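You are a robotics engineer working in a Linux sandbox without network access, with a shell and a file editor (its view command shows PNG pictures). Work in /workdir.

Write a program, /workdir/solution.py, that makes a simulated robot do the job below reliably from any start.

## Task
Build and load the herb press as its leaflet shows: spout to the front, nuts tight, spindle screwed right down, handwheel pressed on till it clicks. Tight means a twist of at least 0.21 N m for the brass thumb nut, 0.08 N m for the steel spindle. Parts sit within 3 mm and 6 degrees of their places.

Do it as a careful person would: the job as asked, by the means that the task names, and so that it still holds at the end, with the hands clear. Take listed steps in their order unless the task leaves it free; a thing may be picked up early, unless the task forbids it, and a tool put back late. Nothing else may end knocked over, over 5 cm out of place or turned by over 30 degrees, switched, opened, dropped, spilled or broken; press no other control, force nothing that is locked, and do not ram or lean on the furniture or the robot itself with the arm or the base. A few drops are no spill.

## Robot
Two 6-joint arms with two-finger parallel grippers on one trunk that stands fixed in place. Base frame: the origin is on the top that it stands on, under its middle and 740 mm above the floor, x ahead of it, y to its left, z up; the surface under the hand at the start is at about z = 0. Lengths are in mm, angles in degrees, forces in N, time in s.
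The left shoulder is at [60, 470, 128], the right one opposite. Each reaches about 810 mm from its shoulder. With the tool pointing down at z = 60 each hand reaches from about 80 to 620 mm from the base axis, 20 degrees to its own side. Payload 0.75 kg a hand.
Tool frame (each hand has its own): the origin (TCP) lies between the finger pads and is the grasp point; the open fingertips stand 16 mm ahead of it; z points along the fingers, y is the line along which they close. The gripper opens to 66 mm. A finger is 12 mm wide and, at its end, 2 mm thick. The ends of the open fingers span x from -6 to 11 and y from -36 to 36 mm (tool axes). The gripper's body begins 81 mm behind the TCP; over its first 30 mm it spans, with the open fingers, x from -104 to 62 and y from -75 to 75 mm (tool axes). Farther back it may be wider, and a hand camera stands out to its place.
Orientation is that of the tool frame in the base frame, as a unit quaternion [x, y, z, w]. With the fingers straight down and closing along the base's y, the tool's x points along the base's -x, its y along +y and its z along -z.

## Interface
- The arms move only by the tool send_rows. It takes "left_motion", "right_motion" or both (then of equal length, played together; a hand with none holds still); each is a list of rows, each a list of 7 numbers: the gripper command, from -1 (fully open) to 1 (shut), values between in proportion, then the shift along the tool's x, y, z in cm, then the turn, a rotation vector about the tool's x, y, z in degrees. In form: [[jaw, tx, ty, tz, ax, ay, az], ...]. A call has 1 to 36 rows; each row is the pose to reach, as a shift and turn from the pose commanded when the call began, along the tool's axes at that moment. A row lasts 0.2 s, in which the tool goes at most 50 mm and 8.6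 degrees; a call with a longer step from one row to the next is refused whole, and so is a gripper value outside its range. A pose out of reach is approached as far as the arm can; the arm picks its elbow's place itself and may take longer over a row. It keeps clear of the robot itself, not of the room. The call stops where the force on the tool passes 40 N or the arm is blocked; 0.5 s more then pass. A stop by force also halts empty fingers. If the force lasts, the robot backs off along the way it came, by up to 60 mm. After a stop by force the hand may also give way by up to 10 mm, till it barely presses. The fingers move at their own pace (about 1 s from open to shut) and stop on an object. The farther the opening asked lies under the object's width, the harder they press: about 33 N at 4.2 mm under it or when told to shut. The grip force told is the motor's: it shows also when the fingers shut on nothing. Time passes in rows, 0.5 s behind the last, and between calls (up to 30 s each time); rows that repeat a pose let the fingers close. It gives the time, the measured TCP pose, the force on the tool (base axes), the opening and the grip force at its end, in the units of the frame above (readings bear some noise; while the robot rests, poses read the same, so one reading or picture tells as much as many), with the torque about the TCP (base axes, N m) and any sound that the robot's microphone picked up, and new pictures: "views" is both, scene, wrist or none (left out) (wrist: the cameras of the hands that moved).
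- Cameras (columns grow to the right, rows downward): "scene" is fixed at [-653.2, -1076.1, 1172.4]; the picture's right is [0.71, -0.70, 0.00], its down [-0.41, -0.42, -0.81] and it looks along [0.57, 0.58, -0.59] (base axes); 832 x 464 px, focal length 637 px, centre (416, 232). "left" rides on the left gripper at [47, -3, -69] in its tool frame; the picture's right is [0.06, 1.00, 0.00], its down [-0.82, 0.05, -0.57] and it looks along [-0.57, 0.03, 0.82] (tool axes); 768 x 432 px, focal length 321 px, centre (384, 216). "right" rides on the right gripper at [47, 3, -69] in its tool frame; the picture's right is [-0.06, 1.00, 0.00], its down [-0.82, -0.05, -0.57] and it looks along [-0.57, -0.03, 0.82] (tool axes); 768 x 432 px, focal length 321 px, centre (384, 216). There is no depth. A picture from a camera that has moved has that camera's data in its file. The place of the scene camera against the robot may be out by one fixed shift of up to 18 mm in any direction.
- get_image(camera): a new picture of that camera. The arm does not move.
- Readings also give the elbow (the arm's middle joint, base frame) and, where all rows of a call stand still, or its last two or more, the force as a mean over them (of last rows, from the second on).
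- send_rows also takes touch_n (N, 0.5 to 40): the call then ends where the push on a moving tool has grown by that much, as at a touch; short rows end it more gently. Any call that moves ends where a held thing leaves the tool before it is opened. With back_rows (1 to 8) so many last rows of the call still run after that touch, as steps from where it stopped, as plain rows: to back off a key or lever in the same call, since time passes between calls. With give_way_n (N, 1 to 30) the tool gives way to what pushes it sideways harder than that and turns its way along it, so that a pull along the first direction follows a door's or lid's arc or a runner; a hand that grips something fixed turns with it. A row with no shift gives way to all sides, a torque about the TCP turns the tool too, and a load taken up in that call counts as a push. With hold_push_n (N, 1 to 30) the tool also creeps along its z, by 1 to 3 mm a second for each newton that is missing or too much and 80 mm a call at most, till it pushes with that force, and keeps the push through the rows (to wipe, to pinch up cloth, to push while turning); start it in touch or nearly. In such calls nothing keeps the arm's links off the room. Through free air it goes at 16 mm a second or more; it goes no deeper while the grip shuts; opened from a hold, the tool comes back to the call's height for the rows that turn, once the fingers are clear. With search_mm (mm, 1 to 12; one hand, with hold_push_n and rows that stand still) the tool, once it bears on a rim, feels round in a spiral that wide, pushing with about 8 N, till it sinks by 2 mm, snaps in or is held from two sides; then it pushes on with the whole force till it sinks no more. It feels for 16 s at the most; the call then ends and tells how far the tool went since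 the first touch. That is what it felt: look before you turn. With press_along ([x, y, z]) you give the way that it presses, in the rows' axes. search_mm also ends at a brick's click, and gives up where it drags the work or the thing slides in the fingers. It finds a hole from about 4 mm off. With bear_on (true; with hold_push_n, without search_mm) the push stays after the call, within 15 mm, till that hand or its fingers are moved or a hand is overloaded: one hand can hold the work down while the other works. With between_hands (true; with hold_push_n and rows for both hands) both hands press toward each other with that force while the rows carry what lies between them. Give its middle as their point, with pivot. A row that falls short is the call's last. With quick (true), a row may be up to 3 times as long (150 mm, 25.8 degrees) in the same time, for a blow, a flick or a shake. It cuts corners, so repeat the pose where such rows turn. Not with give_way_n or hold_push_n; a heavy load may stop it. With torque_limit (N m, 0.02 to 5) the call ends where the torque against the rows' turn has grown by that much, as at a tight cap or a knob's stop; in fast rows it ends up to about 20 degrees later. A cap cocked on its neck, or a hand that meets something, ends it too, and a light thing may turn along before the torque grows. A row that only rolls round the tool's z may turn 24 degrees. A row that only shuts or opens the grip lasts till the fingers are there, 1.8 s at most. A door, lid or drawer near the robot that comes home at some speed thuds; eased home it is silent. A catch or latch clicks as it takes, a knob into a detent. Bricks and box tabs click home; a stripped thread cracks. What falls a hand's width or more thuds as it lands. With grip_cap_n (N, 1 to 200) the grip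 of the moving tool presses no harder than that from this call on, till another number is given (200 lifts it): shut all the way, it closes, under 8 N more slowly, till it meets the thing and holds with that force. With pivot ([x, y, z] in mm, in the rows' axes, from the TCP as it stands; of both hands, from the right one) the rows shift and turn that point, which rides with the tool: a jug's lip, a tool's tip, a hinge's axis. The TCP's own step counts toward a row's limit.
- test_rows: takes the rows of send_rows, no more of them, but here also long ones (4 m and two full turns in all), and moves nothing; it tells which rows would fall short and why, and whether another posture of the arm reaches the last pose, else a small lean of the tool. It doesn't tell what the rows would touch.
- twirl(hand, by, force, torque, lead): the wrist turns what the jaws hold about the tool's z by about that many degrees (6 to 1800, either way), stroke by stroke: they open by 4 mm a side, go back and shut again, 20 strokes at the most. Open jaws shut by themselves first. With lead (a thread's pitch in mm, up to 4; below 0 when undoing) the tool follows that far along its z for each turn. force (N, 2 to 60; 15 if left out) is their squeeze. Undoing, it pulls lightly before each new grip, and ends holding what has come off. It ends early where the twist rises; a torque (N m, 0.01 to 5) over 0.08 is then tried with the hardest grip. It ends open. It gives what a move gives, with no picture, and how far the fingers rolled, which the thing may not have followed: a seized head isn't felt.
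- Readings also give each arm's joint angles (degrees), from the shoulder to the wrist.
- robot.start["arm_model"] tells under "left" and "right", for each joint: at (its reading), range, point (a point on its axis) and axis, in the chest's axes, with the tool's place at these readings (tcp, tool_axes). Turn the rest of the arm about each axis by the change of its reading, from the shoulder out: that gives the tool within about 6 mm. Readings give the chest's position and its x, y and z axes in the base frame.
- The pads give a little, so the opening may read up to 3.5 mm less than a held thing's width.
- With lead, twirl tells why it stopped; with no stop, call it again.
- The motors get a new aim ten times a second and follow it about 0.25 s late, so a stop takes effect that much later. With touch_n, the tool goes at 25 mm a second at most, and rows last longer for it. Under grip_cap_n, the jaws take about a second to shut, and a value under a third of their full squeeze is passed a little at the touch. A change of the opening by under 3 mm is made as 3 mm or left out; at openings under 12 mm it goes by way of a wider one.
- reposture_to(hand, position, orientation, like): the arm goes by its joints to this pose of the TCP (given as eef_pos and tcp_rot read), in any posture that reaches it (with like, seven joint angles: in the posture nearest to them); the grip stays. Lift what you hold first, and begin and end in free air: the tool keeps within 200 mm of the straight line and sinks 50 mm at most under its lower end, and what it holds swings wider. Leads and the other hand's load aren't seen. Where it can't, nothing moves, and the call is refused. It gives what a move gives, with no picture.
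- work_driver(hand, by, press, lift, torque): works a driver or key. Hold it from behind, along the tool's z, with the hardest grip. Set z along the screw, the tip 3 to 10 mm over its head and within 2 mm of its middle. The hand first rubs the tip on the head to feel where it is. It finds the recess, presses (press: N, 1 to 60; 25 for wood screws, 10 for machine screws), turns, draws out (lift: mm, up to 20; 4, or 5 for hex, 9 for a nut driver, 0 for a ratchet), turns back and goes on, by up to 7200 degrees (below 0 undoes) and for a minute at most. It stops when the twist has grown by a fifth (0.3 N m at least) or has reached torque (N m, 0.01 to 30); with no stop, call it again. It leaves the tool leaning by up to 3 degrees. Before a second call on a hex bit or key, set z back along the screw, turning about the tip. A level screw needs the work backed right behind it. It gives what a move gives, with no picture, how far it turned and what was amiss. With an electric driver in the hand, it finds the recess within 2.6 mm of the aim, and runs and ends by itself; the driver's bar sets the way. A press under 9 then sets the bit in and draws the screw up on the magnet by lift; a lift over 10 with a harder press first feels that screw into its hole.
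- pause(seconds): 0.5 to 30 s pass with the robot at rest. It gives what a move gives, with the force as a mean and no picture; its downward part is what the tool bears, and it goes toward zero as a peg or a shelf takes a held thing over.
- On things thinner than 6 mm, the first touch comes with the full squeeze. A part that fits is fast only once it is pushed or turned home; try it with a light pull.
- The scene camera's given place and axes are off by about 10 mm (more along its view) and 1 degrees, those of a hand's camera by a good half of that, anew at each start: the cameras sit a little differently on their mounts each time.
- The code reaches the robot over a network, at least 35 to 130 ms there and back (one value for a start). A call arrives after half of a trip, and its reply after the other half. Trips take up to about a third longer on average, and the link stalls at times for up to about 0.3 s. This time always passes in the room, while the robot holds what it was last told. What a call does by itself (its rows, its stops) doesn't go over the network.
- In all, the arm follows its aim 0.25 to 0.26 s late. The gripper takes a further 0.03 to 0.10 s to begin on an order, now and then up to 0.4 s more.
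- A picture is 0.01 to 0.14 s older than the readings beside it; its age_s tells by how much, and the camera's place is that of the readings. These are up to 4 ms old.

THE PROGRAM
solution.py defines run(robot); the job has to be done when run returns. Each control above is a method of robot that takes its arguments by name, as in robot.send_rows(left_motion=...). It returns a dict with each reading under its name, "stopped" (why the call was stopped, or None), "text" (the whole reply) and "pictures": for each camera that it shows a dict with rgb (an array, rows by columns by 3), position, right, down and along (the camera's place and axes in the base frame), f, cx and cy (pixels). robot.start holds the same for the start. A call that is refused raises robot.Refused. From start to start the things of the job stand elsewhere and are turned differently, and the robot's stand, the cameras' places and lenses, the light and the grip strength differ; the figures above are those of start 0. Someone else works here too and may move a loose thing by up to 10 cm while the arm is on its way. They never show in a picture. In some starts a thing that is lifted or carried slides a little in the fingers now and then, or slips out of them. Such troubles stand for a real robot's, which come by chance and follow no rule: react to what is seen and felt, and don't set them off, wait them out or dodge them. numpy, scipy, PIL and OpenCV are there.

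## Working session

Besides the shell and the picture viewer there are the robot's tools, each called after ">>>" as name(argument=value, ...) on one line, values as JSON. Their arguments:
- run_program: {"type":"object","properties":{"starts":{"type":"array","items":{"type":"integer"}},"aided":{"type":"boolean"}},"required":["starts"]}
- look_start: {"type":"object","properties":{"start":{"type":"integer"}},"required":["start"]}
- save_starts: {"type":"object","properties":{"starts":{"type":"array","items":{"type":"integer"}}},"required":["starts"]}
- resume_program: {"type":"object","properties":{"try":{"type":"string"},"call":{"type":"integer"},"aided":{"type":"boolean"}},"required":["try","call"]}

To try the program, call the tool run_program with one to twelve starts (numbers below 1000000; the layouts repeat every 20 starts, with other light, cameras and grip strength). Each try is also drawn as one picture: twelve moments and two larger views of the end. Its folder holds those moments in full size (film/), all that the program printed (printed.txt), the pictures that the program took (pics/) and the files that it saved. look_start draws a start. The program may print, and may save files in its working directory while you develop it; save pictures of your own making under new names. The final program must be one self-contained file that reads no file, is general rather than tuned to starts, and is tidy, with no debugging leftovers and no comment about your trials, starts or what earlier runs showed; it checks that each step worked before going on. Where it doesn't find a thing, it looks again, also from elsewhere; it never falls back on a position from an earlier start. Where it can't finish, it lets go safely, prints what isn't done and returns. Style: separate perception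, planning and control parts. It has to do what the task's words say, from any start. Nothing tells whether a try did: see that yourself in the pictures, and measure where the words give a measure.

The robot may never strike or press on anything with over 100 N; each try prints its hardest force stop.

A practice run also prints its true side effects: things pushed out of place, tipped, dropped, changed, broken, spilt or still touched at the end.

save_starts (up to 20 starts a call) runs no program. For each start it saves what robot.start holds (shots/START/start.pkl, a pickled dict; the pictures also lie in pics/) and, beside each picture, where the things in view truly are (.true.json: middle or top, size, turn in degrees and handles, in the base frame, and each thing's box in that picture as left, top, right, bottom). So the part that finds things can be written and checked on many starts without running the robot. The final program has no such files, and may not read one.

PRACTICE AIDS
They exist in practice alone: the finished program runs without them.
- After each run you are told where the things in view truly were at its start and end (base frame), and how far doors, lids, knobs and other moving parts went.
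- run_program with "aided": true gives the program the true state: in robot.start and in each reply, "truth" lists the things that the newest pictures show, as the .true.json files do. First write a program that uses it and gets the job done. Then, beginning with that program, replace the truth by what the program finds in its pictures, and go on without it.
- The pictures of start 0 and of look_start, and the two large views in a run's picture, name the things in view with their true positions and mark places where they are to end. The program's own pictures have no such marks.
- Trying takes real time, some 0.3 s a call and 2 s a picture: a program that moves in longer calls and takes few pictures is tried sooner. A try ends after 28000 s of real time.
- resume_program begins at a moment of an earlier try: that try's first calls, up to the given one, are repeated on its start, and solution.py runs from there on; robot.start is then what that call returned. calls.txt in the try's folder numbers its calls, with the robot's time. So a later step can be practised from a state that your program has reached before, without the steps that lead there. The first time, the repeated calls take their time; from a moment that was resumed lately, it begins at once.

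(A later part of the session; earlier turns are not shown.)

```bash
cd /workdir; cat src/f_skills.py
```

```text
# ======================================================================================
# Control: picking, inserting, screwing and pressing
# ======================================================================================

class Worker:
    """The two arms and what they can do. One works while the other waits at its side."""

    SURVEY = ((130, 230, 270, 0, -6, 0), (240, 240, 280, 0, 0, 0), (340, 260, 280, 0, 5, 0),
              (420, 240, 290, 0, 20, 0), (340, 90, 290, -10, 25, 0), (290, 60, 260, -30, 0, 0),
              (170, 70, 260, -20, 0, 0), (340, 130, 250, -60, 0, -60), (330, 100, 240, -60, 0, 70))
    REST = (270, 450, 270, 0, 0, 0)
    SEARCH_SPOTS = tuple(itertools.product((30, 250, 470), (-400, -140, 140, 400), [0]))
    FAR_VIEWS = ((260, 30, 0), (260, 30, 50), (260, 30, -50), (330, 40, 0), (300, 20, None))
    NEAR_VIEWS = ((170, 30, 45), (170, 30, -45), (180, 30, 0), (190, 30, 100), (190, 30, -100), (220, 40, None))
    CHECK_VIEWS = ((190, 12, None), (200, 30, 60), (200, 30, -60))
    INSPECTION_RISE, ABOVE_BEAM, STROKE = 55.0, BEAM_TOP + 7.2, 160 * DEG
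    NEAR_MISSES = ((0, 0), (0, 0), (-1, 0), (1, 0), (0, 1), (0, -1), (-1.4, 1.4), (1.4, -1.4), (1.4, 1.4), (-1.4, -1.4))

    def __init__(self, robot):
        self.arms = [Arm(robot, side) for side in ("left", "right")]
        self.scene = self.planner = self.hold = None
        self.busy = None

    # ---- getting about

    @staticmethod
    def station(arm, x, y, z, yaw, pitch, roll):
        """A pose of the left tool, mirrored for the right."""
        side = np.sign(arm.linkage.shoulder[1])
        axes = rot_z(side * yaw * DEG) @ rot_y(-pitch * DEG) @ FINGERS_DOWN @ rot_z(side * roll * DEG)
        return frame((x, side * y, z), axes)

    def travel(self, arm, tool):
        if self.busy not in (None, arm):
            self.rest(self.busy)
        self.busy = arm
        if not arm.swing(self.planner.route(arm, tool, self.hold), 0.5 if self.hold else 0.9):
            self.check_hold(arm)
            raise Trouble(f"the {arm.side} arm did not get to where it was sent")

    def rest(self, arm):
        self.travel(arm, self.station(arm, *self.REST))
        self.busy = None

    def set_gap(self, arm, gap):
        """Opens or shuts empty fingers, after rising to where they have room for it."""
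        if abs(gap - arm.gap) > 1:
            obstacles = Obstacles(self.scene)
            rise = next(rise for rise in itertools.count(0, 20) if obstacles.room(shifted(arm.pose, rise * UP)) > 6)
            if rise:
                self.travel(arm, shifted(arm.pose, rise * UP))
            arm.set_gap(gap)

    def look(self, arm):
        shot = arm.look()
        self.scene.sight(shot)
        return shot

    # ---- finding things

    def survey(self):
        """Looks over the table with both hands, and finds the base and the parts."""
        shots = {}
        self.arms[1].swing([self.arms[1].calibration.joints(self.station(self.arms[1], *self.REST))])
        for arm in self.arms:
            shots[arm] = []
            for station in self.SURVEY:
                arm.swing([arm.calibration.joints(self.station(arm, *station))])
                shots[arm].append(arm.look())
            arm.swing([arm.calibration.joints(self.station(arm, *self.REST))])
        self.scene = first_scene([(arm.camera, shots[arm]) for arm in self.arms])
        self.planner = Planner(self.scene, self.arms)
        for thing in self.scene.things:
            if thing.lost:
                with contextlib.suppress(Trouble):
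                    self.search(thing)
                self.scene.table = TableMap(sum(shots.values(), []), self.scene.bodies())

    def nearest_arms(self, point):
        return sorted(self.arms, key=lambda arm: np.linalg.norm(point - arm.linkage.shoulder) - 90 * (arm is self.busy))

    def view(self, arm, point, distance, slant, heading=None):
        """A shot of a point; None if the hand can't get to such a view of it."""
        tool = self.planner.viewpoint(arm, point, distance, slant * DEG, heading)
        if tool is None:
            return None
        try:
            self.travel(arm, tool)
        except Trouble:
            return None
        return self.look(arm)

    def views(self, point, choices, count=2):
        """So many shots of a point, from the first of these views that a hand can get to."""
        shots = (self.view(arm, point, *choice) for arm in self.nearest_arms(point) for choice in choices)
        return list(itertools.islice(filter(None, shots), count))

    def search(self, thing):
        """Looks for a thing around where it was last and then all over the table, and closely at what seems to be it."""
        known, table = self.scene.bodies(thing) + ROBOT_BODIES, self.scene.table
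        best, likeliest, shots = 0.0, thing.pose, []
        spot = thing.middle * [1, 1, 0]
        for arm in self.arms:
            self.set_gap(arm, FULL_GAP)
        for centre in [spot, *sorted(np.array(self.SEARCH_SPOTS), key=lambda other: np.linalg.norm(other - spot))]:
            shots += self.views(centre, self.FAR_VIEWS)
            for _ in range(2):
                score, thing.pose = find_stray(shots, thing, known, table, centre, 170)
                if score < 0.26:
                    break
                thing.lost = False
                shots += self.views(thing.middle, self.NEAR_VIEWS)
                score, thing.pose = find_stray(shots, thing, known, table, thing.middle, 45 + thing.kind.span)
                if score > 0.35:
                    return
                thing.lost = True
                if score > best:
                    best, likeliest = score, thing.pose
        thing.pose, thing.lost = likeliest, best < 0.26
        if thing.lost:
            raise Trouble(f"the {thing.kind.name} was not found")

    def check_place(self, thing, place):
        """Makes sure, from more sides if need be, that a thing sits at a place."""
        arm, kind, seen = self.busy, thing.kind, None
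        wanted = Thing(kind, place)
        thing.pose, thing.lost = place, False
        others = (self.view(arm, wanted.top, *view) for view in self.CHECK_VIEWS)
        for shot in filter(None, itertools.chain([] if kind is PAN else [self.look(arm)], others)):
            if kind in (BAG, DIVIDER):
                if self.scene.shows_inside(shot, thing):
                    return
                continue
            pose = self.scene.locate(shot, thing, (1.8, 1.8, 1.8), (1, 1, 1 if kind.round else 3), 0.37)
            if pose is not None:
                seen = Thing(kind, pose)
                turn = np.linalg.norm(twist_between(place, pose)[3:] * [1, 1, not kind.round])
                if np.linalg.norm(seen.top - wanted.top) < 3 and turn < 3.5 * DEG:
                    thing.pose = pose
                    return
        if seen is None:
            raise Lost(thing, "is not in its place")
        thing.pose = seen.pose
        raise Trouble(f"the {kind.name} sits badly")

    # ---- picking

    def approach(self, thing, move, hover):
        """Brings the open fingers to above a thing, looking at it on the way; gives the tool's pose for the grasp."""
        arm, grasp, kind = move.arm, move.grasp, thing.kind
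        obstacles = Obstacles(self.scene, thing)
        _, pose = self.planner.best_twin(arm, kind, thing.pose, grasp.approach, grasp.width, obstacles, 12)
        if pose is None:
            raise Trouble(f"the {kind.name} can't be reached")
        thing.pose, tool = pose, pose @ grasp.approach
        _, gap = obstacles.cost(tool, grasp.width)
        depth = thing.body.bounds[1][2] - Body(finger_shape(round(gap)), tool).bounds[0][2]
        self.set_gap(arm, gap)
        self.travel(arm, shifted(tool, (depth + 28) * UP))
        for shift in ((3, 3, 1.5), (1, 1, 0.8)):
            upright = kind.round and plumb(thing.pose)
            seen = self.scene.locate(self.look(arm), thing, shift, (0.2, 0.2, 0.1 if upright else 1.5 * shift[0]))
            if seen is None:
                raise Lost(thing, "is not where it was")
            thing.pose, tool = seen, seen @ grasp.approach
            arm.align(shifted(tool, depth * UP), FINGERTIPS, hover, across=1.8, turn=1.5, tries=3)
        return tool

    def pick(self, thing, move):
        arm, grasp = move.arm, move.grasp
        self.planner.failures[thing, arm, grasp] += 1
        tool, gap = self.approach(thing, move, 5), arm.gap
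        arm.align(tool, FINGERTIPS, 4, across=0.6 if thing.kind in (NUT, SPINDLE) else 1.2, turn=0.7, tries=5)
        short = arm.dip(FINGERTIPS, carry(tool, FINGERTIPS)[2])
        hold = Hold(thing, grasp, arm.pose)
        if short > 3 or not self._shut_on(arm, grasp):
            arm.set_gap(gap)
            self.withdraw(arm, thing)
            raise Lost(thing, "was missed by the fingers")
        self.planner.failures[thing, arm, grasp] = 0
        self.hold = hold

    @staticmethod
    def _shut_on(arm, grasp):
        arm.set_gap(0)
        return -4.5 < arm.gap - grasp.width < 3

    def lift(self, arm):
        """Draws the held thing up, clear of whatever peg or hole it stood on, and sees how it sits."""
        arm.glide(shifted(arm.pose, (self.hold.thing.kind.seat + 18) * UP), step=12)
        self.watch_hold(arm)

    def check_hold(self, arm):
        """Makes sure that what the hand held is still in it."""
        hold = self.hold
        if hold is not None:
            hold.thing.pose = arm.pose @ hold.grip
            if arm.gap < max(hold.grasp.width - 6, 0.8) or "left the tool" in arm.heard:
                self.hold = None
                raise Lost(hold.thing, "slipped from the fingers")

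    # ---- placing

    def bring(self, arm, goal, entry, leeway=0.0):
        """Carries the held thing to above its goal, over which it may be let go by some leeway.

        Gives the twin of the goal that it faces.
        """
        hold, kind = self.hold, self.hold.thing.kind
        _, goal = self.planner.best_twin(arm, kind, shifted(goal, leeway * UP), inverse(hold.grip), hold.grasp.width,
                                         Obstacles(self.scene, hold.thing), entry + 4 - goal[2, 3])
        if goal is None:
            raise Trouble(f"the {kind.name} can't be brought to its place as it is held")
        goal = shifted(goal, -leeway * UP)
        self.travel(arm, hold.tool_for(shifted(goal, (entry + self.INSPECTION_RISE - goal[2, 3]) * UP)))
        return goal

    def watch_hold(self, arm):
        self.check_hold(arm)
        self.hold.measure(self.look(arm))

    def steer(self, arm, pose, across=0.5):
        """Brings the held thing to just above a pose, from where it can dip down to it."""
        hold = self.hold
        turn = max(across, 0.35 if hold.thing.kind is BEAM else 0.7)
        arm.align(hold.tool_for(pose), hold.foot, 4.5, across, turn)
        self.check_hold(arm)

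    def lower(self, arm, goal):
        """Lowers the held thing straight down to a goal; tells whether it got there."""
        hold = self.hold
        while True:
            level = max(goal[2, 3], arm.height(hold.foot) - 20)
            if arm.height(hold.foot) > level + 6:
                arm.glide(hold.tool_for(shifted(goal, (level + 2 - goal[2, 3]) * UP)), step=4, learn=0)
            short = arm.dip(hold.foot, level, within=0.5 if level == goal[2, 3] else 4)
            self.check_hold(arm)
            if short > 4 or level == goal[2, 3]:
                return short < 2.2

    def insert(self, arm, goal, entry):
        """Finds the way into a fit from above it, and lowers the held thing to its goal."""
        for attempt, miss in enumerate(self.NEAR_MISSES):
            mouth = shifted(goal, (*miss, entry - 1 - goal[2, 3]))
            if attempt % 2 == 0:
                self.inspect(arm, mouth)
            self.steer(arm, mouth, 2.0)
            if self.hold.seems_to_have_slid(self.look(arm)):
                self.inspect(arm, mouth)
            self.steer(arm, mouth)
            end = self.planner.release_pose(self.hold, goal)
            inside = max(entry - 6, end[2, 3])
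            if arm.dip(self.hold.foot, inside) < 2.2 and (inside == end[2, 3] or self.lower(arm, end)):
                return
            arm.glide(self.hold.tool_for(shifted(mouth, 8 * UP)), step=8)
        raise Trouble(f"the {self.hold.thing.kind.name} does not go into its place")

    def inspect(self, arm, mouth):
        """Looks at the held thing from so high up that what it goes into isn't behind it in the picture."""
        if arm.height(self.hold.foot) < mouth[2, 3] + self.INSPECTION_RISE - 15:
            arm.glide(self.hold.tool_for(shifted(mouth, self.INSPECTION_RISE * UP)))
        self.watch_hold(arm)

    def let_go(self, arm):
        """Opens the fingers, a little higher up if they catch on something, and draws the hand back."""
        hold, self.hold = self.hold, None
        hold.thing.pose, width = arm.pose @ hold.grip, hold.grasp.width
        gap = min(width + 9, Obstacles(self.scene, hold.thing).cost(arm.pose, width)[1])
        for _ in range(3):
            arm.set_gap(gap)
            if arm.gap > gap - 3:
                break
            arm.set_gap(max(width - 5, 0))
            arm.glide(shifted(arm.pose, 4 * UP), step=2)
        else:
            arm.set_gap(gap)
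        self.withdraw(arm, hold.thing)

    def withdraw(self, arm, thing):
        depth = thing.body.bounds[1][2] - Body(finger_shape(round(arm.gap)), arm.pose).bounds[0][2]
        if thing.kind is PILLAR and thing.pose[2, 3] > 6:
            depth += ROD_TOP - BEAM_TOP + 18
        arm.renew_aim()
        arm.glide(shifted(arm.pose, (max(depth, 0) + 22) * UP), step=8)

    def put_down(self, arm, goal):
        """Stands the held thing on the table."""
        thing = self.hold.thing
        goal = self.bring(arm, goal, goal[2, 3], leeway=4)
        self.watch_hold(arm)
        self.steer(arm, goal, 2.0)
        arm.dip(self.hold.foot, goal[2, 3] - 1.5, press=3)
        self.let_go(arm)
        thing.pose = goal

    def empty_hands(self):
        """Puts back where it came from what a hand still holds."""
        if self.hold is not None:
            arm, thing, origin = self.busy, self.hold.thing, self.hold.origin
            entry = origin[2, 3] + thing.kind.seat
            self.watch_hold(arm)
            self.insert(arm, self.bring(arm, origin, entry, leeway=4), entry)
            self.let_go(arm)

    def stand_clear(self):
        """Lets go of what is still held, once it bears on something, and takes the hands to the sides."""
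        try:
            self.empty_hands()
        except Trouble:
            if self.hold is not None:
                arm = self.busy
                while arm.height(self.hold.foot) > 0 and arm.dip(self.hold.foot, arm.height(self.hold.foot) - 8, 3) < 4:
                    pass
                self.let_go(arm)
        if self.busy is not None:
            self.rest(self.busy)

    # ---- screwing and pressing

    def screw(self, thing, pitch, twist):
        """Runs a thing down its thread, stroke by stroke, till it has taken this twist in two grips running."""
        move = self.planner.regrasp(thing, 9 * DEG)
        arm, sink, tight = move.arm, pitch * self.STROKE / np.pi, 0
        self.pick(thing, move)
        self.hold = None
        for _ in range(30):
            if tight or not arm.roll(self.STROKE, 10, sink, torque_limit=0.1):
                tight = tight + 1 if self._tighten(arm, twist) else 0
            else:
                thing.pose = shifted(thing.pose, -sink * UP)
            arm.set_gap(move.grasp.width + 11)
            if tight == 2 or not self._regrip(arm, thing, move.grasp):
                break
        arm.set_gap(move.grasp.width + 11)
        self.withdraw(arm, thing)
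        if tight < 2:
            raise Trouble(f"the {thing.kind.name} is not tight")

    def _regrip(self, arm, thing, grasp):
        """Turns the open fingers back round a thing and shuts them on it where it now is; tells whether they hold it."""
        arm.renew_aim()
        arm.hoist(FINGERTIPS, self.ABOVE_BEAM)
        if not arm.roll(-self.STROKE, 22):
            return False
        seen = self.scene.locate(self.look(arm), thing, (0.4, 0.4, 1.5), (0.1, 0.1, 0.1))
        if seen is not None:
            thing.pose = shifted(thing.pose, (seen[2, 3] - thing.pose[2, 3]) * UP)
        pinch, goal = carry(inverse(grasp.pose), grasp.pinch), carry(thing.pose, grasp.pinch)
        miss = goal - carry(arm.pose, pinch)
        if np.linalg.norm(miss[:2]) > 2.2 or miss[2] > 2.2:
            arm.align(shifted(arm.pose, miss), pinch, 1.5, across=1.0, turn=1.5, tries=3)
        arm.dip(pinch, goal[2], within=1.2, press=2)
        arm.hoist(FINGERTIPS, self.ABOVE_BEAM)
        return self._shut_on(arm, grasp) and np.linalg.norm((goal - carry(arm.pose, pinch))[:2]) < 4.5

    def _tighten(self, arm, twist):
        """Turns on by small steps; tells whether the twist came to well above the one asked."""
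        enough, last, most, slipping = max(twist + 0.06, 0.18), 0.0, 0.0, 0
        for count in range(14):
            if most > twist + 0.11 or slipping > 2 or (count > 6 and most < 0.11) or arm.q[5] > self.STROKE + 6 * DEG:
                break
            arm.roll(arm.q[5] + 3.5 * DEG, 4)
            last, mean = arm.twist, (last + arm.twist) / 2
            slipping = slipping + 1 if most > max(mean, enough) else 0
            most = max(most, mean)
        return most > enough

    def press(self, thing):
        """Pushes on a thing's top with shut fingers, harder and harder, till it clicks."""
        move = self.planner.regrasp(thing, 17 * DEG)
        arm, axes = move.arm, self.approach(thing, move, 14)[:3, :3]
        tip = np.array([3.4 - 4 * np.sign(axes[2, 0]), 0, FINGERTIP])
        clicks = arm.clicks
        arm.set_gap(0)
        arm.align(frame(thing.top - axes @ tip, axes), tip, 8, across=1.0, turn=1.5)
        arm.dip(tip, thing.top[2] - 2, press=3)
        touching = arm.aim
        for _ in range(12):
            if arm.clicks > clicks or arm.thrust > 34 or arm.reply["stopped"]:
                break
            arm.push(np.clip((38 - arm.thrust) / 4, 1.5, 5))
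        arm.send([touching])
        self.withdraw(arm, thing)
        if arm.clicks == clicks:
            raise Trouble(f"the {thing.kind.name} does not click")
```

```bash
cd /workdir; cat src/b2_things.py; cat dev/offs.py; cat dev/an.sh
```

```text
# ======================================================================================
# Models: the press and its parts (each with its origin at the middle of its underside)
# ======================================================================================

PLATE_TOP, BOARD_TOP, PEDESTAL_TOP = 14.0, 10.0, 22.0
ROD_Y, ROD_TOP = 72.0, 142.5
BLUE = (-1, 0, 1)


def base_shapes():
    """The blue plate with its lugs, and the rods, pins and bolts on it."""
    plate, fittings = Shape(2.5, BLUE).slab((-57.2, 57.2), (-94, 94), (3.5, PLATE_TOP - 1)), Shape()
    for side in (-1, 1):
        plate.solid(block((-11.7, 11.7), (side * 94, side * 115.3), (0, 4.8)))
        for z in (1, 4.8):
            plate.line((-11.7, side * 115.3, z), (11.7, side * 115.3, z))
            for x in (-11.7, 11.7):
                plate.line((x, side * 115.3, z), (x, side * 95, z))
        rod = (0, side * ROD_Y)
        fittings.solid(Tube(3.76, PLATE_TOP, ROD_TOP - 1, at=rod)).barrel(3.76, (*rod, 15), (*rod, 138))
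        fittings.ring(3.06, ROD_TOP, rod).ring(4.6, 7.6, (0, side * 105.7))
        for pin in ((-37.76, side * 37.76), (37.76, side * 37.76)):
            fittings.solid(Tube(3, 13, 20, at=pin)).ring(3, 13, pin).barrel(3, (*pin, 13), (*pin, 18))
    return plate, fittings


BASE_SHAPES = base_shapes()


def pan_shape():
    spout = Hull([(x, 4.6 * math.cos(a), 11 + 4.6 * math.sin(a)) for x in (-72, -49) for a in np.arange(8) * np.pi / 4])
    shape = Shape(2.0, BLUE).solid(Tube(48.9, 0, 19.5, 46), Tube(48, 0, 5), Tube(2.5, 0, 8.7), spout)
    return shape.ring(48.9, 19.5).ring(46, 19.5).ring(44.6, 5).ring(2.8, 9).barrel(4.6, (-70, 0, 11), (-52, 0, 11))


def sieve_shape():
    return Shape().drum(29.94, 0, 10, 27.2).solid(Tube(29, 0, 4.8, 4.47)).ring(4.47, 4.8).ring(26.2, 4.8)


def cylinder_shape():
    shape = Shape().solid(Tube(25.4, 0, 57, 23.3), Tube(25.4, 57, 60, 24.7)).barrel(25.4, (0, 0, 2), (0, 0, 58))
    return shape.ring(25.35, 60).ring(23.3, 57).ring(23.3, 0).ring(25.4, 0.5)


def bag_shape():
    return Shape(ripple=0.2, soft=True).drum(21.4, 4.5, 15.2).solid(Tube(17, 0, 19.5))


def divider_shape():
    return Shape().solid(Tube(22, 1.45, 5.3)).ring(22, 5.3).ring(22, 1.45)


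def ram_shape():
    shape = Shape().solid(Tube(22.33, 0, 8.5), Tube(9.08, 0, 29.2))
    shape.ring(22.33, 8.5).ring(20.5, 0).ring(9.08, 8.5).ring(7.95, 30)
    return shape.barrel(9.08, (0, 0, 10), (0, 0, 29))


def pillar_shape():
    shape = Shape().solid(Tube(8.84, 0, 97.5, 5.7))
    return shape.ring(8.84, 97.5).ring(5.7, 98).ring(8.84, 0.5).barrel(8.84, (0, 0, 1), (0, 0, 97))


def beam_shape():
    shape = Shape(2.0).slab((-13.9, 13.9), (-87.9, 87.9), (1, 18))
    return shape.ring(6.42, 18).ring(4.77, 18, (0, ROD_Y)).ring(4.77, 18, (0, -ROD_Y))


def nut_shape():
    shape = Shape(1.0, ripple=0.15).drum(13.6, 5.5, 14.6, 3.66).solid(Tube(8, 0, 6, 3.66))
    return shape.ring(8, 0).ring(3.66, 0)


def spindle_shape():
    shape = Shape(1.0).drum(12.72, 51, 64.1).solid(Tube(4.86, 60, 73.8), Tube(5.7, 25, 52), Tube(4.7, 0.5, 30))
    shape.barrel(4.86, (0, 0, 65), (0, 0, 74)).barrel(5.7, (0, 0, 28), (0, 0, 47)).barrel(4.7, (0, 0, 3), (0, 0, 22))
    return shape.ring(3.9, 74.6)


def handwheel_shape():
    shape = Shape(ripple=0.55).drum(27.2, 6.7, 15.6).solid(Tube(26.1, 6.7, 17.6), Tube(10.8, 0, 7, 4.8))
    return shape.ring(26.1, 17.6).ring(10.8, 0).ring(4.8, 0)


@dataclass(eq=False)
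class Grasp:
    """A pose of the tool in a part's frame; pinch is the point between the pads there.

    approach is the tool's pose before the fingers shut.
    """
    pose: np.ndarray
    approach: np.ndarray
    pinch: np.ndarray
    width: float
    lean: float


def grasps(top, depth, width, leans=(0, 8, 16, 25, 35, 45), off=0.0, turns=(0,), pad=3.4):
    """Grasps from above that reach depth below the top of two faces, leaning about the closing line."""
    found = []
    for turn, lean, flip in itertools.product(turns, sorted({*leans, *np.negative(leans)}), (0, np.pi)[:1 + (off > 0)]):
        pinch = rot_z(turn * DEG) @ [0, off, top - depth / 2]
        axes = rot_z(turn * DEG + flip) @ rot_y(-lean * DEG) @ FINGERS_DOWN
        pose = frame(pinch - axes @ [pad, 0, FINGERTIP - depth / 2], axes)
        found.append(Grasp(pose, pose, pinch, width, lean * DEG))
    return found


def canted(straight, angle):
    """These grasps of a bar that lies along y, approached from either side; it rolls square as the fingers shut."""
    return [replace(grasp, approach=motion(np.array([0, 0, 3, 0, side * angle * DEG, 0]), grasp.pinch) @ grasp.pose)
            for grasp in straight for side in (-1, 1)]


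def twins(count, height=None):
    """The motions that lay a part onto itself: turns about its axis, and end over end if its height is given."""
    turns = [frame(rotation=rot_z(2 * np.pi * k / count)) for k in range(count)]
    return turns + [frame((0, 0, height), rot_y(np.pi)) @ turn for turn in turns if height]


@dataclass(eq=False)
class Kind:
    """What is known of a sort of part.

    face is the height of the surface that shows best from above and tone the range of its colour,
    side_tone that when it lies on its side. level is what the part is laid out on, and tilts, in
    degrees, are its other ways of meeting the table. seat is how deep it may stand in a hole or over
    a peg. The outline of some flat parts doesn't tell how they tilt.
    """
    name: str
    shape: Shape
    radius: float
    height: float
    face: float
    tone: tuple
    twins: list
    grasps: list
    level: float = 0.0
    tilts: tuple = ()
    seat: float = 10.0
    tilt_shows: bool = True
    side_tone: tuple = None

    def tone_at(self, pose):
        return self.side_tone if self.side_tone and abs(pose[2, 2]) < 0.7 else self.tone

    @property
    def tipped(self):
        """The poses in which the part touches the table when it isn't upright."""
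        turns = [frame(rotation=rot_y(tilt * DEG)) for tilt in self.tilts]
        return [shifted(turn, -Body(self.shape, turn).bounds[0][2] * UP) for turn in turns]

    @property
    def round(self):
        return len(self.twins) > 4

    @property
    def rests(self):
        """The poses, but for place and heading, in which the part may be found."""
        levels = {0.0, BOARD_TOP, self.level}
        return [frame(z * UP) for z in levels] + [shifted(rest, z * UP) for rest in self.tipped for z in (0, BOARD_TOP)]

    @property
    def span(self):
        """The distance from its middle to its farthest point."""
        return np.linalg.norm(self.shape.corners - [0, 0, self.height / 2], axis=1).max()


# Ranges of redness, blueness and brightness, as logarithms against the table's wood.
WOOD = (-0.04, 0.04), (-0.06, 0.06), (-0.4, 0.4)
SHADED_WOOD = (-0.05, 0.04), (-0.07, 0.07), (-1.5, -0.4)
DARK_WOOD = (0.09, 0.22), (-0.14, 0.02), (-1.1, -0.4)
STEEL = (-0.2, -0.1), (0.12, 0.32), (-0.55, 0.6)
MIRROR = (-0.2, -0.03), (0.08, 0.32), (-0.7, 0.6)
WHITE = (-0.2, -0.07), (0.14, 0.34), (0.1, 0.7)
BLACK = (-0.2, 0.0), (0.0, 0.32), (-2.5, -0.7)
YELLOW = (0.0, 0.2), (-1.15, -0.6), (-0.9, 0.5)
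BROWN = (0.14, 0.27), (-0.45, -0.26), (-1.2, -0.45)
DEEP_BLUE = (-0.75, -0.38), (0.48, 0.8), (-0.9, 0.2)
RED = (0.6, 1.2), (0.03, 0.28), (-1.4, -0.2)

SLIGHT_LEANS = (0, 8, 16, 25)
PAN = Kind("drip pan", pan_shape(), 49, 20, 14, STEEL, twins(1),
           grasps(19.5, 11, 3, (0, 10, 20, 30), 47.5, range(120, 421, 12)))
SIEVE = Kind("sieve", sieve_shape(), 30, 10, 8, YELLOW, twins(24),
             grasps(10, 7, 60, SLIGHT_LEANS) + grasps(8.5, 4, 60, (45,)) + grasps(5.5, 4, 60, (135,)),
             PEDESTAL_TOP, (90, 180))
CYLINDER = Kind("cylinder", cylinder_shape(), 25.5, 60, 59, SHADED_WOOD, twins(24),
                grasps(60, 20, 51, (*SLIGHT_LEANS, 35, 45, 55)) + grasps(42, 24, 51, (90,)), 0, (90,), side_tone=STEEL)
BAG = Kind("herb bag", bag_shape(), 22, 20, 19, BROWN, twins(24, 20), grasps(19, 11, 43), 0, (90,), tilt_shows=False)
DIVIDER = Kind("divider", divider_shape(), 22, 6, 5.3, WHITE, twins(24, 6), grasps(6, 4.2, 44, (0, 8, 16)),
               PEDESTAL_TOP, tilt_shows=False)
RAM = Kind("ram", ram_shape(), 22.5, 30, 8.5, STEEL, twins(24), grasps(30, 15, 18) + grasps(9, 10, 45, (90, 135)),
           0, (45, 90, 122, 180), side_tone=MIRROR)
PILLAR = Kind("pillar", pillar_shape(), 9, 98, 95, BLACK, twins(24, 98),
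              grasps(98, 24, 18) + grasps(92, 9, 18, (45, 55)) + grasps(55, 12, 18, (90,)), BOARD_TOP, (90,), 27)
BEAM = Kind("crossbeam", beam_shape(), 88, 18, 17, DEEP_BLUE, twins(2, 18),
            grasps(18, 14, 28, (*SLIGHT_LEANS, 35, 45), turns=(90,)) + canted(grasps(18, 14, 28, (16, 35), turns=(90,)), 14))
NUT = Kind("thumb nut", nut_shape(), 14, 15, 14, YELLOW, twins(24),
           grasps(15, 9.5, 28, (3, *SLIGHT_LEANS), pad=0) + grasps(10, 5, 28, (45, 90, 135)),
           BOARD_TOP, (90, 180), tilt_shows=False)
SPINDLE = Kind("spindle", spindle_shape(), 13, 75, 64.1, STEEL, twins(24),
               grasps(64.7, 12, 25.5, (2, 4, *SLIGHT_LEANS, 35, 45, 52, 60, 70, 81, 91, 102), pad=0), BOARD_TOP, (81,), 27)
HANDWHEEL = Kind("handwheel", handwheel_shape(), 27.5, 18, 16, RED, twins(24),
                 grasps(17, 12, 54, SLIGHT_LEANS) + grasps(13, 6, 54, (45, 90, 135)), 0, (90, 180), tilt_shows=False)
KIT = (PAN, BEAM, CYLINDER, SIEVE, HANDWHEEL, BAG, BAG, DIVIDER, RAM, PILLAR, PILLAR, NUT, NUT, SPINDLE)


@dataclass(eq=False)
class Thing:
    """A part and where it is believed to be or, if it is lost, where it was last; misses are places where it wasn't."""
    kind: Kind
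    pose: np.ndarray
    lost: bool = False
    misses: list = field(default_factory=list)

    @property
    def body(self):
        return Body(self.kind.shape, self.pose)

    @property
    def middle(self):
        return carry(self.pose, (0, 0, self.kind.height / 2))

    @property
    def top(self):
        return carry(self.pose, (0, 0, self.kind.height))


@dataclass
class Step:
    """One picture of the leaflet: a part, its place on the base, and how it gets there.

    It is centred on the part of the kind `on`, first meets anything at the height `entry`,
    and is let go at the height `release`, if that is above its place. A threaded part has
    a pitch and is to be tightened to a twist.
    """
    kind: Kind
    place: tuple
    entry: float
    on: Kind = None
    release: float = None
    pitch: float = None
    twist: float = None


CYLINDER_FLOOR, CYLINDER_TOP, RAM_TOP, BEAM_TOP = 23.0, 83.0, 99.0, 130.0
LEAFLET = (
    Step(PAN, (0, 0, PLATE_TOP), 22),
    Step(SIEVE, (0, 0, 18), 23, PAN),
    Step(CYLINDER, (0, 0, CYLINDER_FLOOR), 28, SIEVE),
    Step(BAG, (0, 0, CYLINDER_FLOOR), CYLINDER_TOP, CYLINDER, CYLINDER_TOP - 6.5),
    Step(DIVIDER, (0, 0, CYLINDER_FLOOR + 20), CYLINDER_TOP, CYLINDER, CYLINDER_TOP - 0.8),
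    Step(BAG, (0, 0, CYLINDER_FLOOR + 26), CYLINDER_TOP, CYLINDER, CYLINDER_TOP - 6.5),
    Step(RAM, (0, 0, CYLINDER_FLOOR + 46), CYLINDER_TOP, CYLINDER),
    Step(PILLAR, (0, ROD_Y, PLATE_TOP), ROD_TOP),
    Step(PILLAR, (0, -ROD_Y, PLATE_TOP), ROD_TOP),
    Step(BEAM, (0, 0, BEAM_TOP - 18), ROD_TOP),
    Step(NUT, (0, ROD_Y, BEAM_TOP), ROD_TOP, release=ROD_TOP - 5, pitch=1.25, twist=0.21),
    Step(NUT, (0, -ROD_Y, BEAM_TOP), ROD_TOP, release=ROD_TOP - 5, pitch=1.25, twist=0.21),
    Step(SPINDLE, (0, 0, RAM_TOP), BEAM_TOP, BEAM, BEAM_TOP - 22, pitch=1.75, twist=0.08),
    Step(HANDWHEEL, (0, 0, RAM_TOP + 65), RAM_TOP + SPINDLE.height, SPINDLE, RAM_TOP + 66),
)
import re,sys,glob,numpy as np
runs=sys.argv[1:] or sorted(glob.glob('runs/03[89]*')+glob.glob('runs/04[0-9]*'))
for kind in ('drip pan','sieve','cylinder','herb bag','divider','ram'):
    print('==',kind);M=[]
    for r in runs:
        try: T=open(r+'/trace.txt').read()
        except: continue
        for sec in T.split('==== ')[1:]:
            if not sec.split('\n')[0].endswith(kind) or 'CHECKED' not in sec: continue
            pk=re.findall(r'PICK [a-z ]+ (left|right) (-?\d+)',sec);al=re.findall(r'align \w+ off \[(\S+) (\S+)',sec);dp=re.findall(r'dip to \S+ short (\S+) xy \[(\S+) (\S+)\] F \[(.*)\]',sec)
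            lo=re.findall(r'locate [a-z ]+ \S+ \[(\S+) (\S+) ',sec);ck=re.findall(r'CHECKED.*err\[(\S+) (\S+) .*true\[(\S+) (\S+) ',sec);ho=re.findall(r'(?:hold True|slid\? False).*err\[(\S+) (\S+) ',sec)
            if not(pk and ck and ho):continue
            print(r[5:].ljust(12),pk[-1][0][0]+pk[-1][1].ljust(4),'holderr',*ho[-1],'| align',*al[-1],'| dip',*dp[-1][1:3],'| seen',*(lo[-1] if 'bag' not in kind and kind!='divider' else ''),'| err',*ck[-1][:2],'| true',*ck[-1][2:])
            M.append([float(x) for x in (*ho[-1],*al[-1],*dp[-1][1:3],*lo[-1],*ck[-1])])
    print('mean',np.mean(M,0).round(1),'\nsd  ',np.std(M,0).round(1))
#!/bin/bash
# an.sh RUN... : short anomalies
for r in "$@"; do echo "--- $r"; /workdir/dev/sm.sh $r 4000 | sed -E "s/ #[0-9]+ align False off \[(-?0\.[0-9]|-?1\.[0-2]) (-?0\.[0-9]|-?1\.[0-2]) [^;]*;//g; s/ CHECKED \[(-?[01]\.?[0-9]? ?){3}\] err\[(-?[01]\.[0-9] ?){3}\] tilt [01]( yaw -?(8[89]|9[01])\.0)?;/ ok;/g; s/==== #([0-9]+) t=[0-9.]+/#\1/; s/ #[0-9]+ p[0-9]+ inside True [0-9]+ \[[^]]*\] (\[[^]]*\])[^;]*;/ in\1;/; s/\[0 0 0.0\]//g; s/ tight True/ T/g; s/0\.([0-9][0-9])/.\1/g" | tr '\n' ' ' | cut -c1-${W:-3500}; echo; done
```

```bash
cd /workdir; cat src/e_control.py src/c4_scene.py
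```

```text
# ======================================================================================
# Control: moving a soft arm with friction in its joints
# ======================================================================================

class Arm:
    """One arm. Poses given to it and told by it are true ones, in the frame of the table."""

    ROW_SHIFT, ROW_TURN, ROWS = 48.0, 8.3 * DEG, 20
    SHOULDER = np.eye(6)[1]
    STIFFNESS = np.array([5, 5, 6.5, 1, 1, 0.22]) * 1000 / DEG
    SHAKE = np.array([0.2, 0, 0.42, 0.3, 0.5, 0.35]) * DEG

    def __init__(self, robot, side):
        self.robot, self.side = robot, side
        start = robot.start
        self.linkage = Linkage(np.add(start["chest position"], start["arm_model"][side]["point"][1]))
        self.camera = Camera(side, self.linkage)
        self.calibration = self.camera.calibration
        self.jaw, self.clicks = -1.0, 0
        self.lead_trim = {True: np.zeros(6), False: np.zeros(6)}
        self._read(start)
        self._guess_aim()

    # ---- readings

    def _read(self, reply):
        self.reply = reply
        angles = np.delete(reply[f"{self.side}_joint angles"], 2) * DEG
        q = angles * ([-1, 1, 1, -1, 1, -1] if self.side == "left" else 1)
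        pose = frame(reply[f"{self.side}_eef_pos"], Rotation.from_quat(reply[f"{self.side}_tcp_rot"]).as_matrix())
        weights = np.r_[np.full(3, 1 / 0.08), np.full(3, 1 / (0.06 * DEG))]
        slope = np.vstack([self.linkage.jacobian(q) * weights[:, None], np.eye(6) / (0.035 * DEG)])
        miss = np.r_[twist_between(self.linkage.forward(q), pose) * weights, np.zeros(6)]
        self.q = q + np.linalg.lstsq(slope, miss, rcond=None)[0]
        self.gap = float(reply[f"{self.side}_finger_gap"])

    def _play(self, rows, **options):
        """Plays rows; tells whether they ran to their end."""
        try:
            self._read(self.robot.send_rows(**{f"{self.side}_motion": rows}, **options))
        except self.robot.Refused as refusal:
            raise Trouble(f"a move was refused: {refusal}") from None
        self.steady = False
        self.clicks += "click" in self.heard or "snap" in self.heard
        return not self.reply["stopped"] and "short by" not in self.heard

    @property
    def pose(self):
        return self.calibration.pose(self.q)

    @property
    def heard(self):
        return self.reply["text"].lower()

    def look(self):
        return Shot(self.robot.get_image(camera=self.side)["pictures"][self.side], self.camera, self.q, self.gap)

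    # ---- the motors' aim

    def _lead(self, q, rising):
        """How far the aim has to be ahead of a joint to keep it turning against weight and friction."""
        load = np.hypot(*(self.linkage.forward(q)[:2, 3] - self.linkage.shoulder[:2])) / 490
        sag = np.array([0, 1.15 * load, 0.45, 0, 0, 0])
        friction = np.array([0.11, 0.4 + 0.45 * load, 0.35, 0.14, 0.2, 0.15])
        trim = np.where(rising, self.lead_trim[True], self.lead_trim[False])
        return (np.where(rising, friction, -friction) - sag) * DEG + trim

    def _middle(self, q):
        """The aim at which the joints rest at q with no load on their friction."""
        return q + (self._lead(q, True) + self._lead(q, False)) / 2

    def _trim(self, rising, short):
        """Learns from joints that fell short; in an outstretched arm, elbow and wrist scatter too much to tell."""
        trust = min(2 * np.sin((self.q[2] - Linkage.CRANK) / 2), 1) ** 2
        short = np.clip(short, -0.4 * DEG, 0.4 * DEG) * [1, 1, trust, 1, trust, 1]
        self.lead_trim[rising] = np.clip(self.lead_trim[rising] + short, -DEG, DEG)

    def _guess_aim(self):
        self.aim, self.aim_known, self.steady = self._middle(self.q), False, False

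    def renew_aim(self):
        """After a call that ended early, gives the motors an aim that is known again."""
        if not self.aim_known:
            pose = self.linkage.forward(self.aim)
            try:
                self._read(self.robot.reposture_to(
                    hand=self.side, position=pose[:3, 3].tolist(),
                    orientation=Rotation.from_matrix(pose[:3, :3]).as_quat().tolist(),
                    like=self.reply[f"{self.side}_joint angles"]))
                self.aim_known = True
            except self.robot.Refused:
                pass

    def _steps(self, start, end, pace=1.0):
        """The postures from start to end that are a row's length apart."""
        for count in itertools.count(1):
            path = np.linspace(start, end, count + 1)
            poses = [self.linkage.forward(q) for q in path]
            twists = np.array([twist_between(a, b) for a, b in zip(poses, poses[1:])])
            if (np.linalg.norm(twists[:, :3], axis=1).max() < pace * self.ROW_SHIFT
                    and np.linalg.norm(twists[:, 3:], axis=1).max() < pace * self.ROW_TURN
                    and np.abs(path[1] - path[0]).max() < 14 * DEG):
                return list(path[1:])

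    def send(self, aims, **options):
        """Sends the motors along these aims; tells whether they were all played."""
        aims = [q for a, b in zip([self.aim, *aims], aims) for q in self._steps(a, b)]
        for first in range(0, len(aims), self.ROWS):
            origin, rows = inverse(self.linkage.forward(self.aim)), []
            for aim in aims[first:first + self.ROWS]:
                step = origin @ self.linkage.forward(aim)
                rows.append([self.jaw, *(step[:3, 3] / 10).tolist(), *(rot_log(step[:3, :3]) / DEG).tolist()])
            played, self.aim = self._play(rows, **options), aim
            astray = np.linalg.norm(twist_between(self.linkage.forward(aim), self.linkage.forward(self.q))[:3])
            if not played or astray > 45 or np.abs(aim - self.q)[3::2].max() > 15 * DEG:
                self._guess_aim()
                return False
        return True

    def follow(self, path, learn=0.5, rest=1, **options):
        """Takes the joints through these readings, with the aim leading each by its friction."""
        aims, aim, last = [], self.aim, self.q
        moved, rising = np.zeros(6, bool), np.zeros(6, bool)
        for q in path:
            turning = np.abs(q - last) > 0.015 * DEG
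            rising, moved = np.where(turning, q > last, rising), moved | turning
            aim, last = np.where(turning, q + self._lead(q, rising), aim), np.where(turning, q, last)
            aims.append(aim)
        if not self.send(aims + [aim] * rest, **options):
            return False
        for way in (True, False):
            self._trim(way, learn * (last - self.q) * (moved & (rising == way)))
        return True

    # ---- moves

    def swing(self, postures, pace=0.9):
        """Moves through free air, joint by joint, from posture to posture."""
        self.renew_aim()
        return self.follow([q for a, b in zip([self.q, *postures], postures) for q in self._steps(a, b, pace)], 0.3)

    def glide(self, pose, step=20.0, learn=0.3, **options):
        """Moves the tool along a straight line."""
        start, twist = self.pose, twist_between(self.pose, pose)
        count = int(max(np.linalg.norm(twist[:3]) / step, np.linalg.norm(twist[3:]) / (5 * DEG))) + 1
        poses = [displaced(start, twist * (k + 1) / count) for k in range(count)]
        return self.follow([self.calibration.posture(p) for p in poses], learn, **options)

    def _nodded(self, q, point, z):
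        """The posture q with the shoulder turned so that a point that rides with the tool is at a height."""
        for _ in range(2):
            here = carry(self.calibration.pose(q), point)
            q = q + self.SHOULDER * (z - here[2]) / self.linkage.jacobian(q, here)[2, 1]
        return q

    def height(self, point):
        return carry(self.pose, point)[2]

    def _near(self, pose, point, across, turn):
        """Whether the shoulder alone would bring the tool to a pose, within so many mm and degrees."""
        goal = carry(pose, point)
        there = self.calibration.pose(self._nodded(self.q, point, goal[2]))
        return (np.linalg.norm(carry(there, point) - goal) < across
                and np.linalg.norm(twist_between(there, pose)[3:]) < turn * DEG)

    def align(self, pose, point, hover, across=0.5, turn=0.6, tries=7):
        """Hovers so that the shoulder alone can bring the tool down to a pose.

        A fading shake leaves the other joints in the middle of their friction, where they stay put on the
        way down. across bounds the error, in mm, of a point that rides with the tool, turn the tool's in degrees.
        """
        pose = self.calibration.reachable(pose, point)
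        waiting = self._nodded(self.calibration.joints(pose), point, carry(pose, point)[2] + hover)
        if np.linalg.norm(twist_between(self.pose, self.calibration.pose(waiting))[:3]) > 4:
            self.glide(self.calibration.pose(waiting), step=8)
        for _ in range(tries):
            if (self.steady or across > 1) and self._near(pose, point, across, turn):
                return True
            if not -0.35 * DEG < self.q[1] - waiting[1] < 0.15 * DEG:
                self.follow([np.where(self.SHOULDER, waiting, self.q)], rest=0)
            middle = self._middle(np.where(self.SHOULDER, self.q, waiting))
            self.steady = self.send([middle + swing * self.SHAKE for swing in (-1.5, 1.2, -0.9, 0.65, -0.4, 0.2, 0)])
            for way in (True, False):
                self._trim(way, 0.55 * (waiting - self.q) * (1 - self.SHOULDER))
        return self._near(pose, point, across, turn)

    def dip(self, point, z, within=0.5, press=5.0):
        """Lowers a point to a height by the shoulder alone; gives how far above it the point stays.

        The motor's aim goes no more than press mm beyond where the arm should come free.
        """
        start = self.height(point)
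        if start > z + within:
            raised = np.clip(300 * (self.aim - self._middle(self.q))[2] - 1.5, 0, 6)
            drops = stations(0, max(start - z - 1.5 - raised, 0.3), 2.5)[1:]
            self.follow([self._nodded(self.q, point, start - drop) for drop in drops], learn=0)
        for _ in range(8):
            above = self.height(point) - z
            more = min(above, 2.0, press)
            if above <= within or more < 0.3 or self.thrust > 14:
                break
            press -= more
            self.send([self.aim + self._nodded(self.q, point, self.height(point) - more) - self.q])
        return self.height(point) - z

    def hoist(self, point, z):
        """Raises a point by the shoulder alone, if it is below a height."""
        if self.height(point) < z:
            self.follow([self._nodded(self.q, point, z)], learn=0)
        for _ in range(6):
            if self.height(point) < z:
                self.send([self.aim + self._nodded(self.q, point, self.height(point) + 2) - self.q])

    def set_gap(self, gap, **options):
        """Opens or shuts the fingers while the arm stands still."""
        self.jaw = float(np.clip(1 - 2 * gap / FULL_GAP, -1, 1))
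        self.send([self.aim] * 2, **options)

    def roll(self, angle, pace, sink=0.0, **options):
        """Works the fingers, then turns the last joint to an angle, at so many degrees a row, while sinking.

        Tells whether the joint got there.
        """
        turn = angle - self.q[5]
        shares = np.linspace(0, 1, int(abs(turn) / (pace * DEG)) + 2)
        rows = [[self.jaw, 0, 0, share * sink / 10, 0, 0, share * turn / DEG] for share in shares]
        played = self._play(rows, **options)
        self.aim = self.linkage.solve(self.linkage.forward(self.aim) @ frame(sink * UP, rot_z(turn)))
        if not played:
            self._guess_aim()
        return played and abs(angle - self.q[5]) < 4 * DEG

    @property
    def twist(self):
        """The torque with which the hand turns what it holds."""
        return -np.dot(self.reply[f"{self.side}_moment"], self.pose[:3, 2])

    @property
    def thrust(self):
        """The force with which the hand presses down."""
        return self.reply[f"{self.side}_force"][2]

    def push(self, force):
        """Winds the motors' aim on so that the tool, which bears on something, presses down by so much harder."""
        self.send([self.aim - force * self.linkage.jacobian(self.q)[2] / self.STIFFNESS] * 2)
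# ======================================================================================
# Perception: keeping track of the scene
# ======================================================================================

class Trouble(Exception):
    """A step did not work."""


class Lost(Trouble):
    """A thing is not where it was believed to be."""

    def __init__(self, thing, why):
        super().__init__(f"the {thing.kind.name} {why}")
        thing.lost = True
        thing.misses.append(thing.middle)


class Scene:
    """All that is known of the table: the base, the parts and the rest."""

    def __init__(self, base):
        self.base = base
        self.things, self.fitted = [], []
        self.table = None

    def bodies(self, without=None):
        return base_bodies(self.base) + [thing.body for thing in self.things if thing is not without and not thing.lost]

    def blockers(self, shot, point, without=None):
        """The known bodies that are near enough to the line of sight to hide what is around a point."""
        line = np.linspace(shot.eye, point, 12)
        return [body for body in self.bodies(without) if body.distance(line).min() < 130]

    def loose(self, kind):
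        return [thing for thing in self.things if thing.kind is kind and thing not in self.fitted]

    def in_press(self, kind):
        return [thing for thing in self.fitted if thing.kind is kind][-1]

    def sight(self, shot):
        """Lets a hand take its bearings from the base, if its shot shows enough of it."""
        around = [thing.body for thing in self.things
                  if not thing.lost and np.linalg.norm(thing.middle - self.base[:3, 3]) < 330]
        return sight_base(shot, self.base, around)

    def locate(self, shot, thing, shift, turn, least_score=0.0):
        """Fits a thing that may be off by so many mm and degrees; gives its pose, or None if it isn't there."""
        blockers = self.blockers(shot, thing.middle, thing)
        cov = spread(shift, np.multiply(turn, 1 if thing.kind.tilt_shows else (0.2, 0.2, 1))) + shot.doubt(thing.middle)
        fit = fit_bodies(shot, [thing.body], thing.middle, cov, blockers, width=6, size_doubt=0.01)
        seen = Thing(thing.kind, fit.motion @ thing.pose)
        colour = face_likeness(shot, seen, blockers)
        enough = 0.33 if colour is None else np.interp(colour, (0, 0.35), (0.37, 0.24))
        return seen.pose if fit.score > max(enough, least_score) and fit.count > 25 else None

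    def shows_inside(self, shot, thing):
        """Whether a shot shows the cylinder in its place, and this thing's colour uppermost in it."""
        points = Tube(16, thing.kind.face, thing.kind.face + 0.1).surface(3) + thing.pose[:3, 3]
        points = points[shot.sees(points, self.blockers(shot, thing.middle, thing))]
        if len(points) < 25 or self.locate(shot, self.in_press(CYLINDER), 1.2, 0.5, 0.33) is None:
            return False
        tones = shot.tones(points)
        hues = {kind: likeness(tones, (*kind.tone[:2], (-9, 9))).mean() for kind in (SIEVE, BAG, DIVIDER)}
        return max(hues, key=hues.get) is thing.kind


class Hold:
    """A thing in a hand; grip is its pose in the tool frame."""

    FIRM, SLID = spread((0.8, 0.3, 0.7), (0.5, 1.2, 1.5)), spread((3, 0.4, 4), (0.7, 5, 2))

    def __init__(self, thing, grasp, tool):
        self.thing, self.grasp, self.origin = thing, grasp, thing.pose
        planned = inverse(grasp.pose)
        pinch = carry(planned, grasp.pinch)
        actual = inverse(tool) @ thing.pose
        twist = np.r_[carry(actual, grasp.pinch) - pinch, twist_between(planned, actual)[3:]]
        self.grip = motion(twist * [1, 0, 1, 0, 1, 0], pinch) @ planned

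    @property
    def foot(self):
        """The middle of the thing's underside, in the tool frame."""
        return self.grip[:3, 3]

    def tool_for(self, pose):
        return pose @ inverse(self.grip)

    def _fits(self, shot):
        """The fits of the thing to a shot, if it sits as expected and if it has slid."""
        pose = shot.tool @ self.grip
        axes = linalg.block_diag(*[shot.tool[:3, :3]] * 2) * np.repeat([1, 1 if self.thing.kind.tilt_shows else 0.05], 3)
        pinch = carry(pose, self.grasp.pinch)
        spin = 2 * DEG * np.r_[np.cross(pose[:3, 2], pinch - pose[:3, 3]), pose[:3, 2]] * (not self.thing.kind.round)
        return [fit_bodies(shot, [Body(self.thing.kind.shape, pose)], pinch,
                           axes @ cov @ axes.T + np.outer(spin, spin), width=width, size_doubt=0.006)
                for cov, width in ((self.FIRM, 2.5), (self.SLID, 9))]

    def measure(self, shot):
        """Sees how the thing sits between the fingers; tells whether it could be made out."""
        firm, slid = self._fits(shot)
        fit = slid if slid.score > firm.score + 0.08 else firm
        if fit.score > 0.25:
            self.grip = inverse(shot.tool) @ fit.motion @ shot.tool @ self.grip
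        self.thing.pose = shot.tool @ self.grip
        return fit.score > 0.25

    def seems_to_have_slid(self, shot):
        firm, slid = self._fits(shot)
        return slid.score > 1.35 * firm.score


def first_scene(sweeps):
    """Makes sense of the first shots, which are given as (camera, its shots) for each hand."""
    roughs = []
    for camera, shots in sweeps:
        camera.learn_mount(shots[:5])
        for shot in shots:
            shot.update()
        learn_wood(camera, shots)
        roughs.append(blue_plate(shots))
    found = [pose for pose in roughs if pose is not None]
    if not found:
        raise Trouble("the base of the press was not found")
    base = displaced(found[0], twist_between(found[0], found[-1]) / 2)
    for (camera, shots), rough in zip(sweeps, roughs):
        if not calibrate(camera, shots, base if rough is None else rough, base):
            raise Trouble(f"the {camera.side} hand can't make out the base of the press")
    shift = -np.mean([camera.calibration.values[10:13] for camera, _ in sweeps], axis=0) * [1, 1, 0]
    scene, every = Scene(shifted(base, shift)), []
    for camera, shots in sweeps:
        camera.calibration.move_world(shift)
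        every += shots
    for shot in every:
        shot.update()
    for kind, count in Counter(KIT).items():
        scene.things += find_laid_out(every, kind, count, scene.bodies())
    scene.table = TableMap(every, scene.bodies())
    return scene
```

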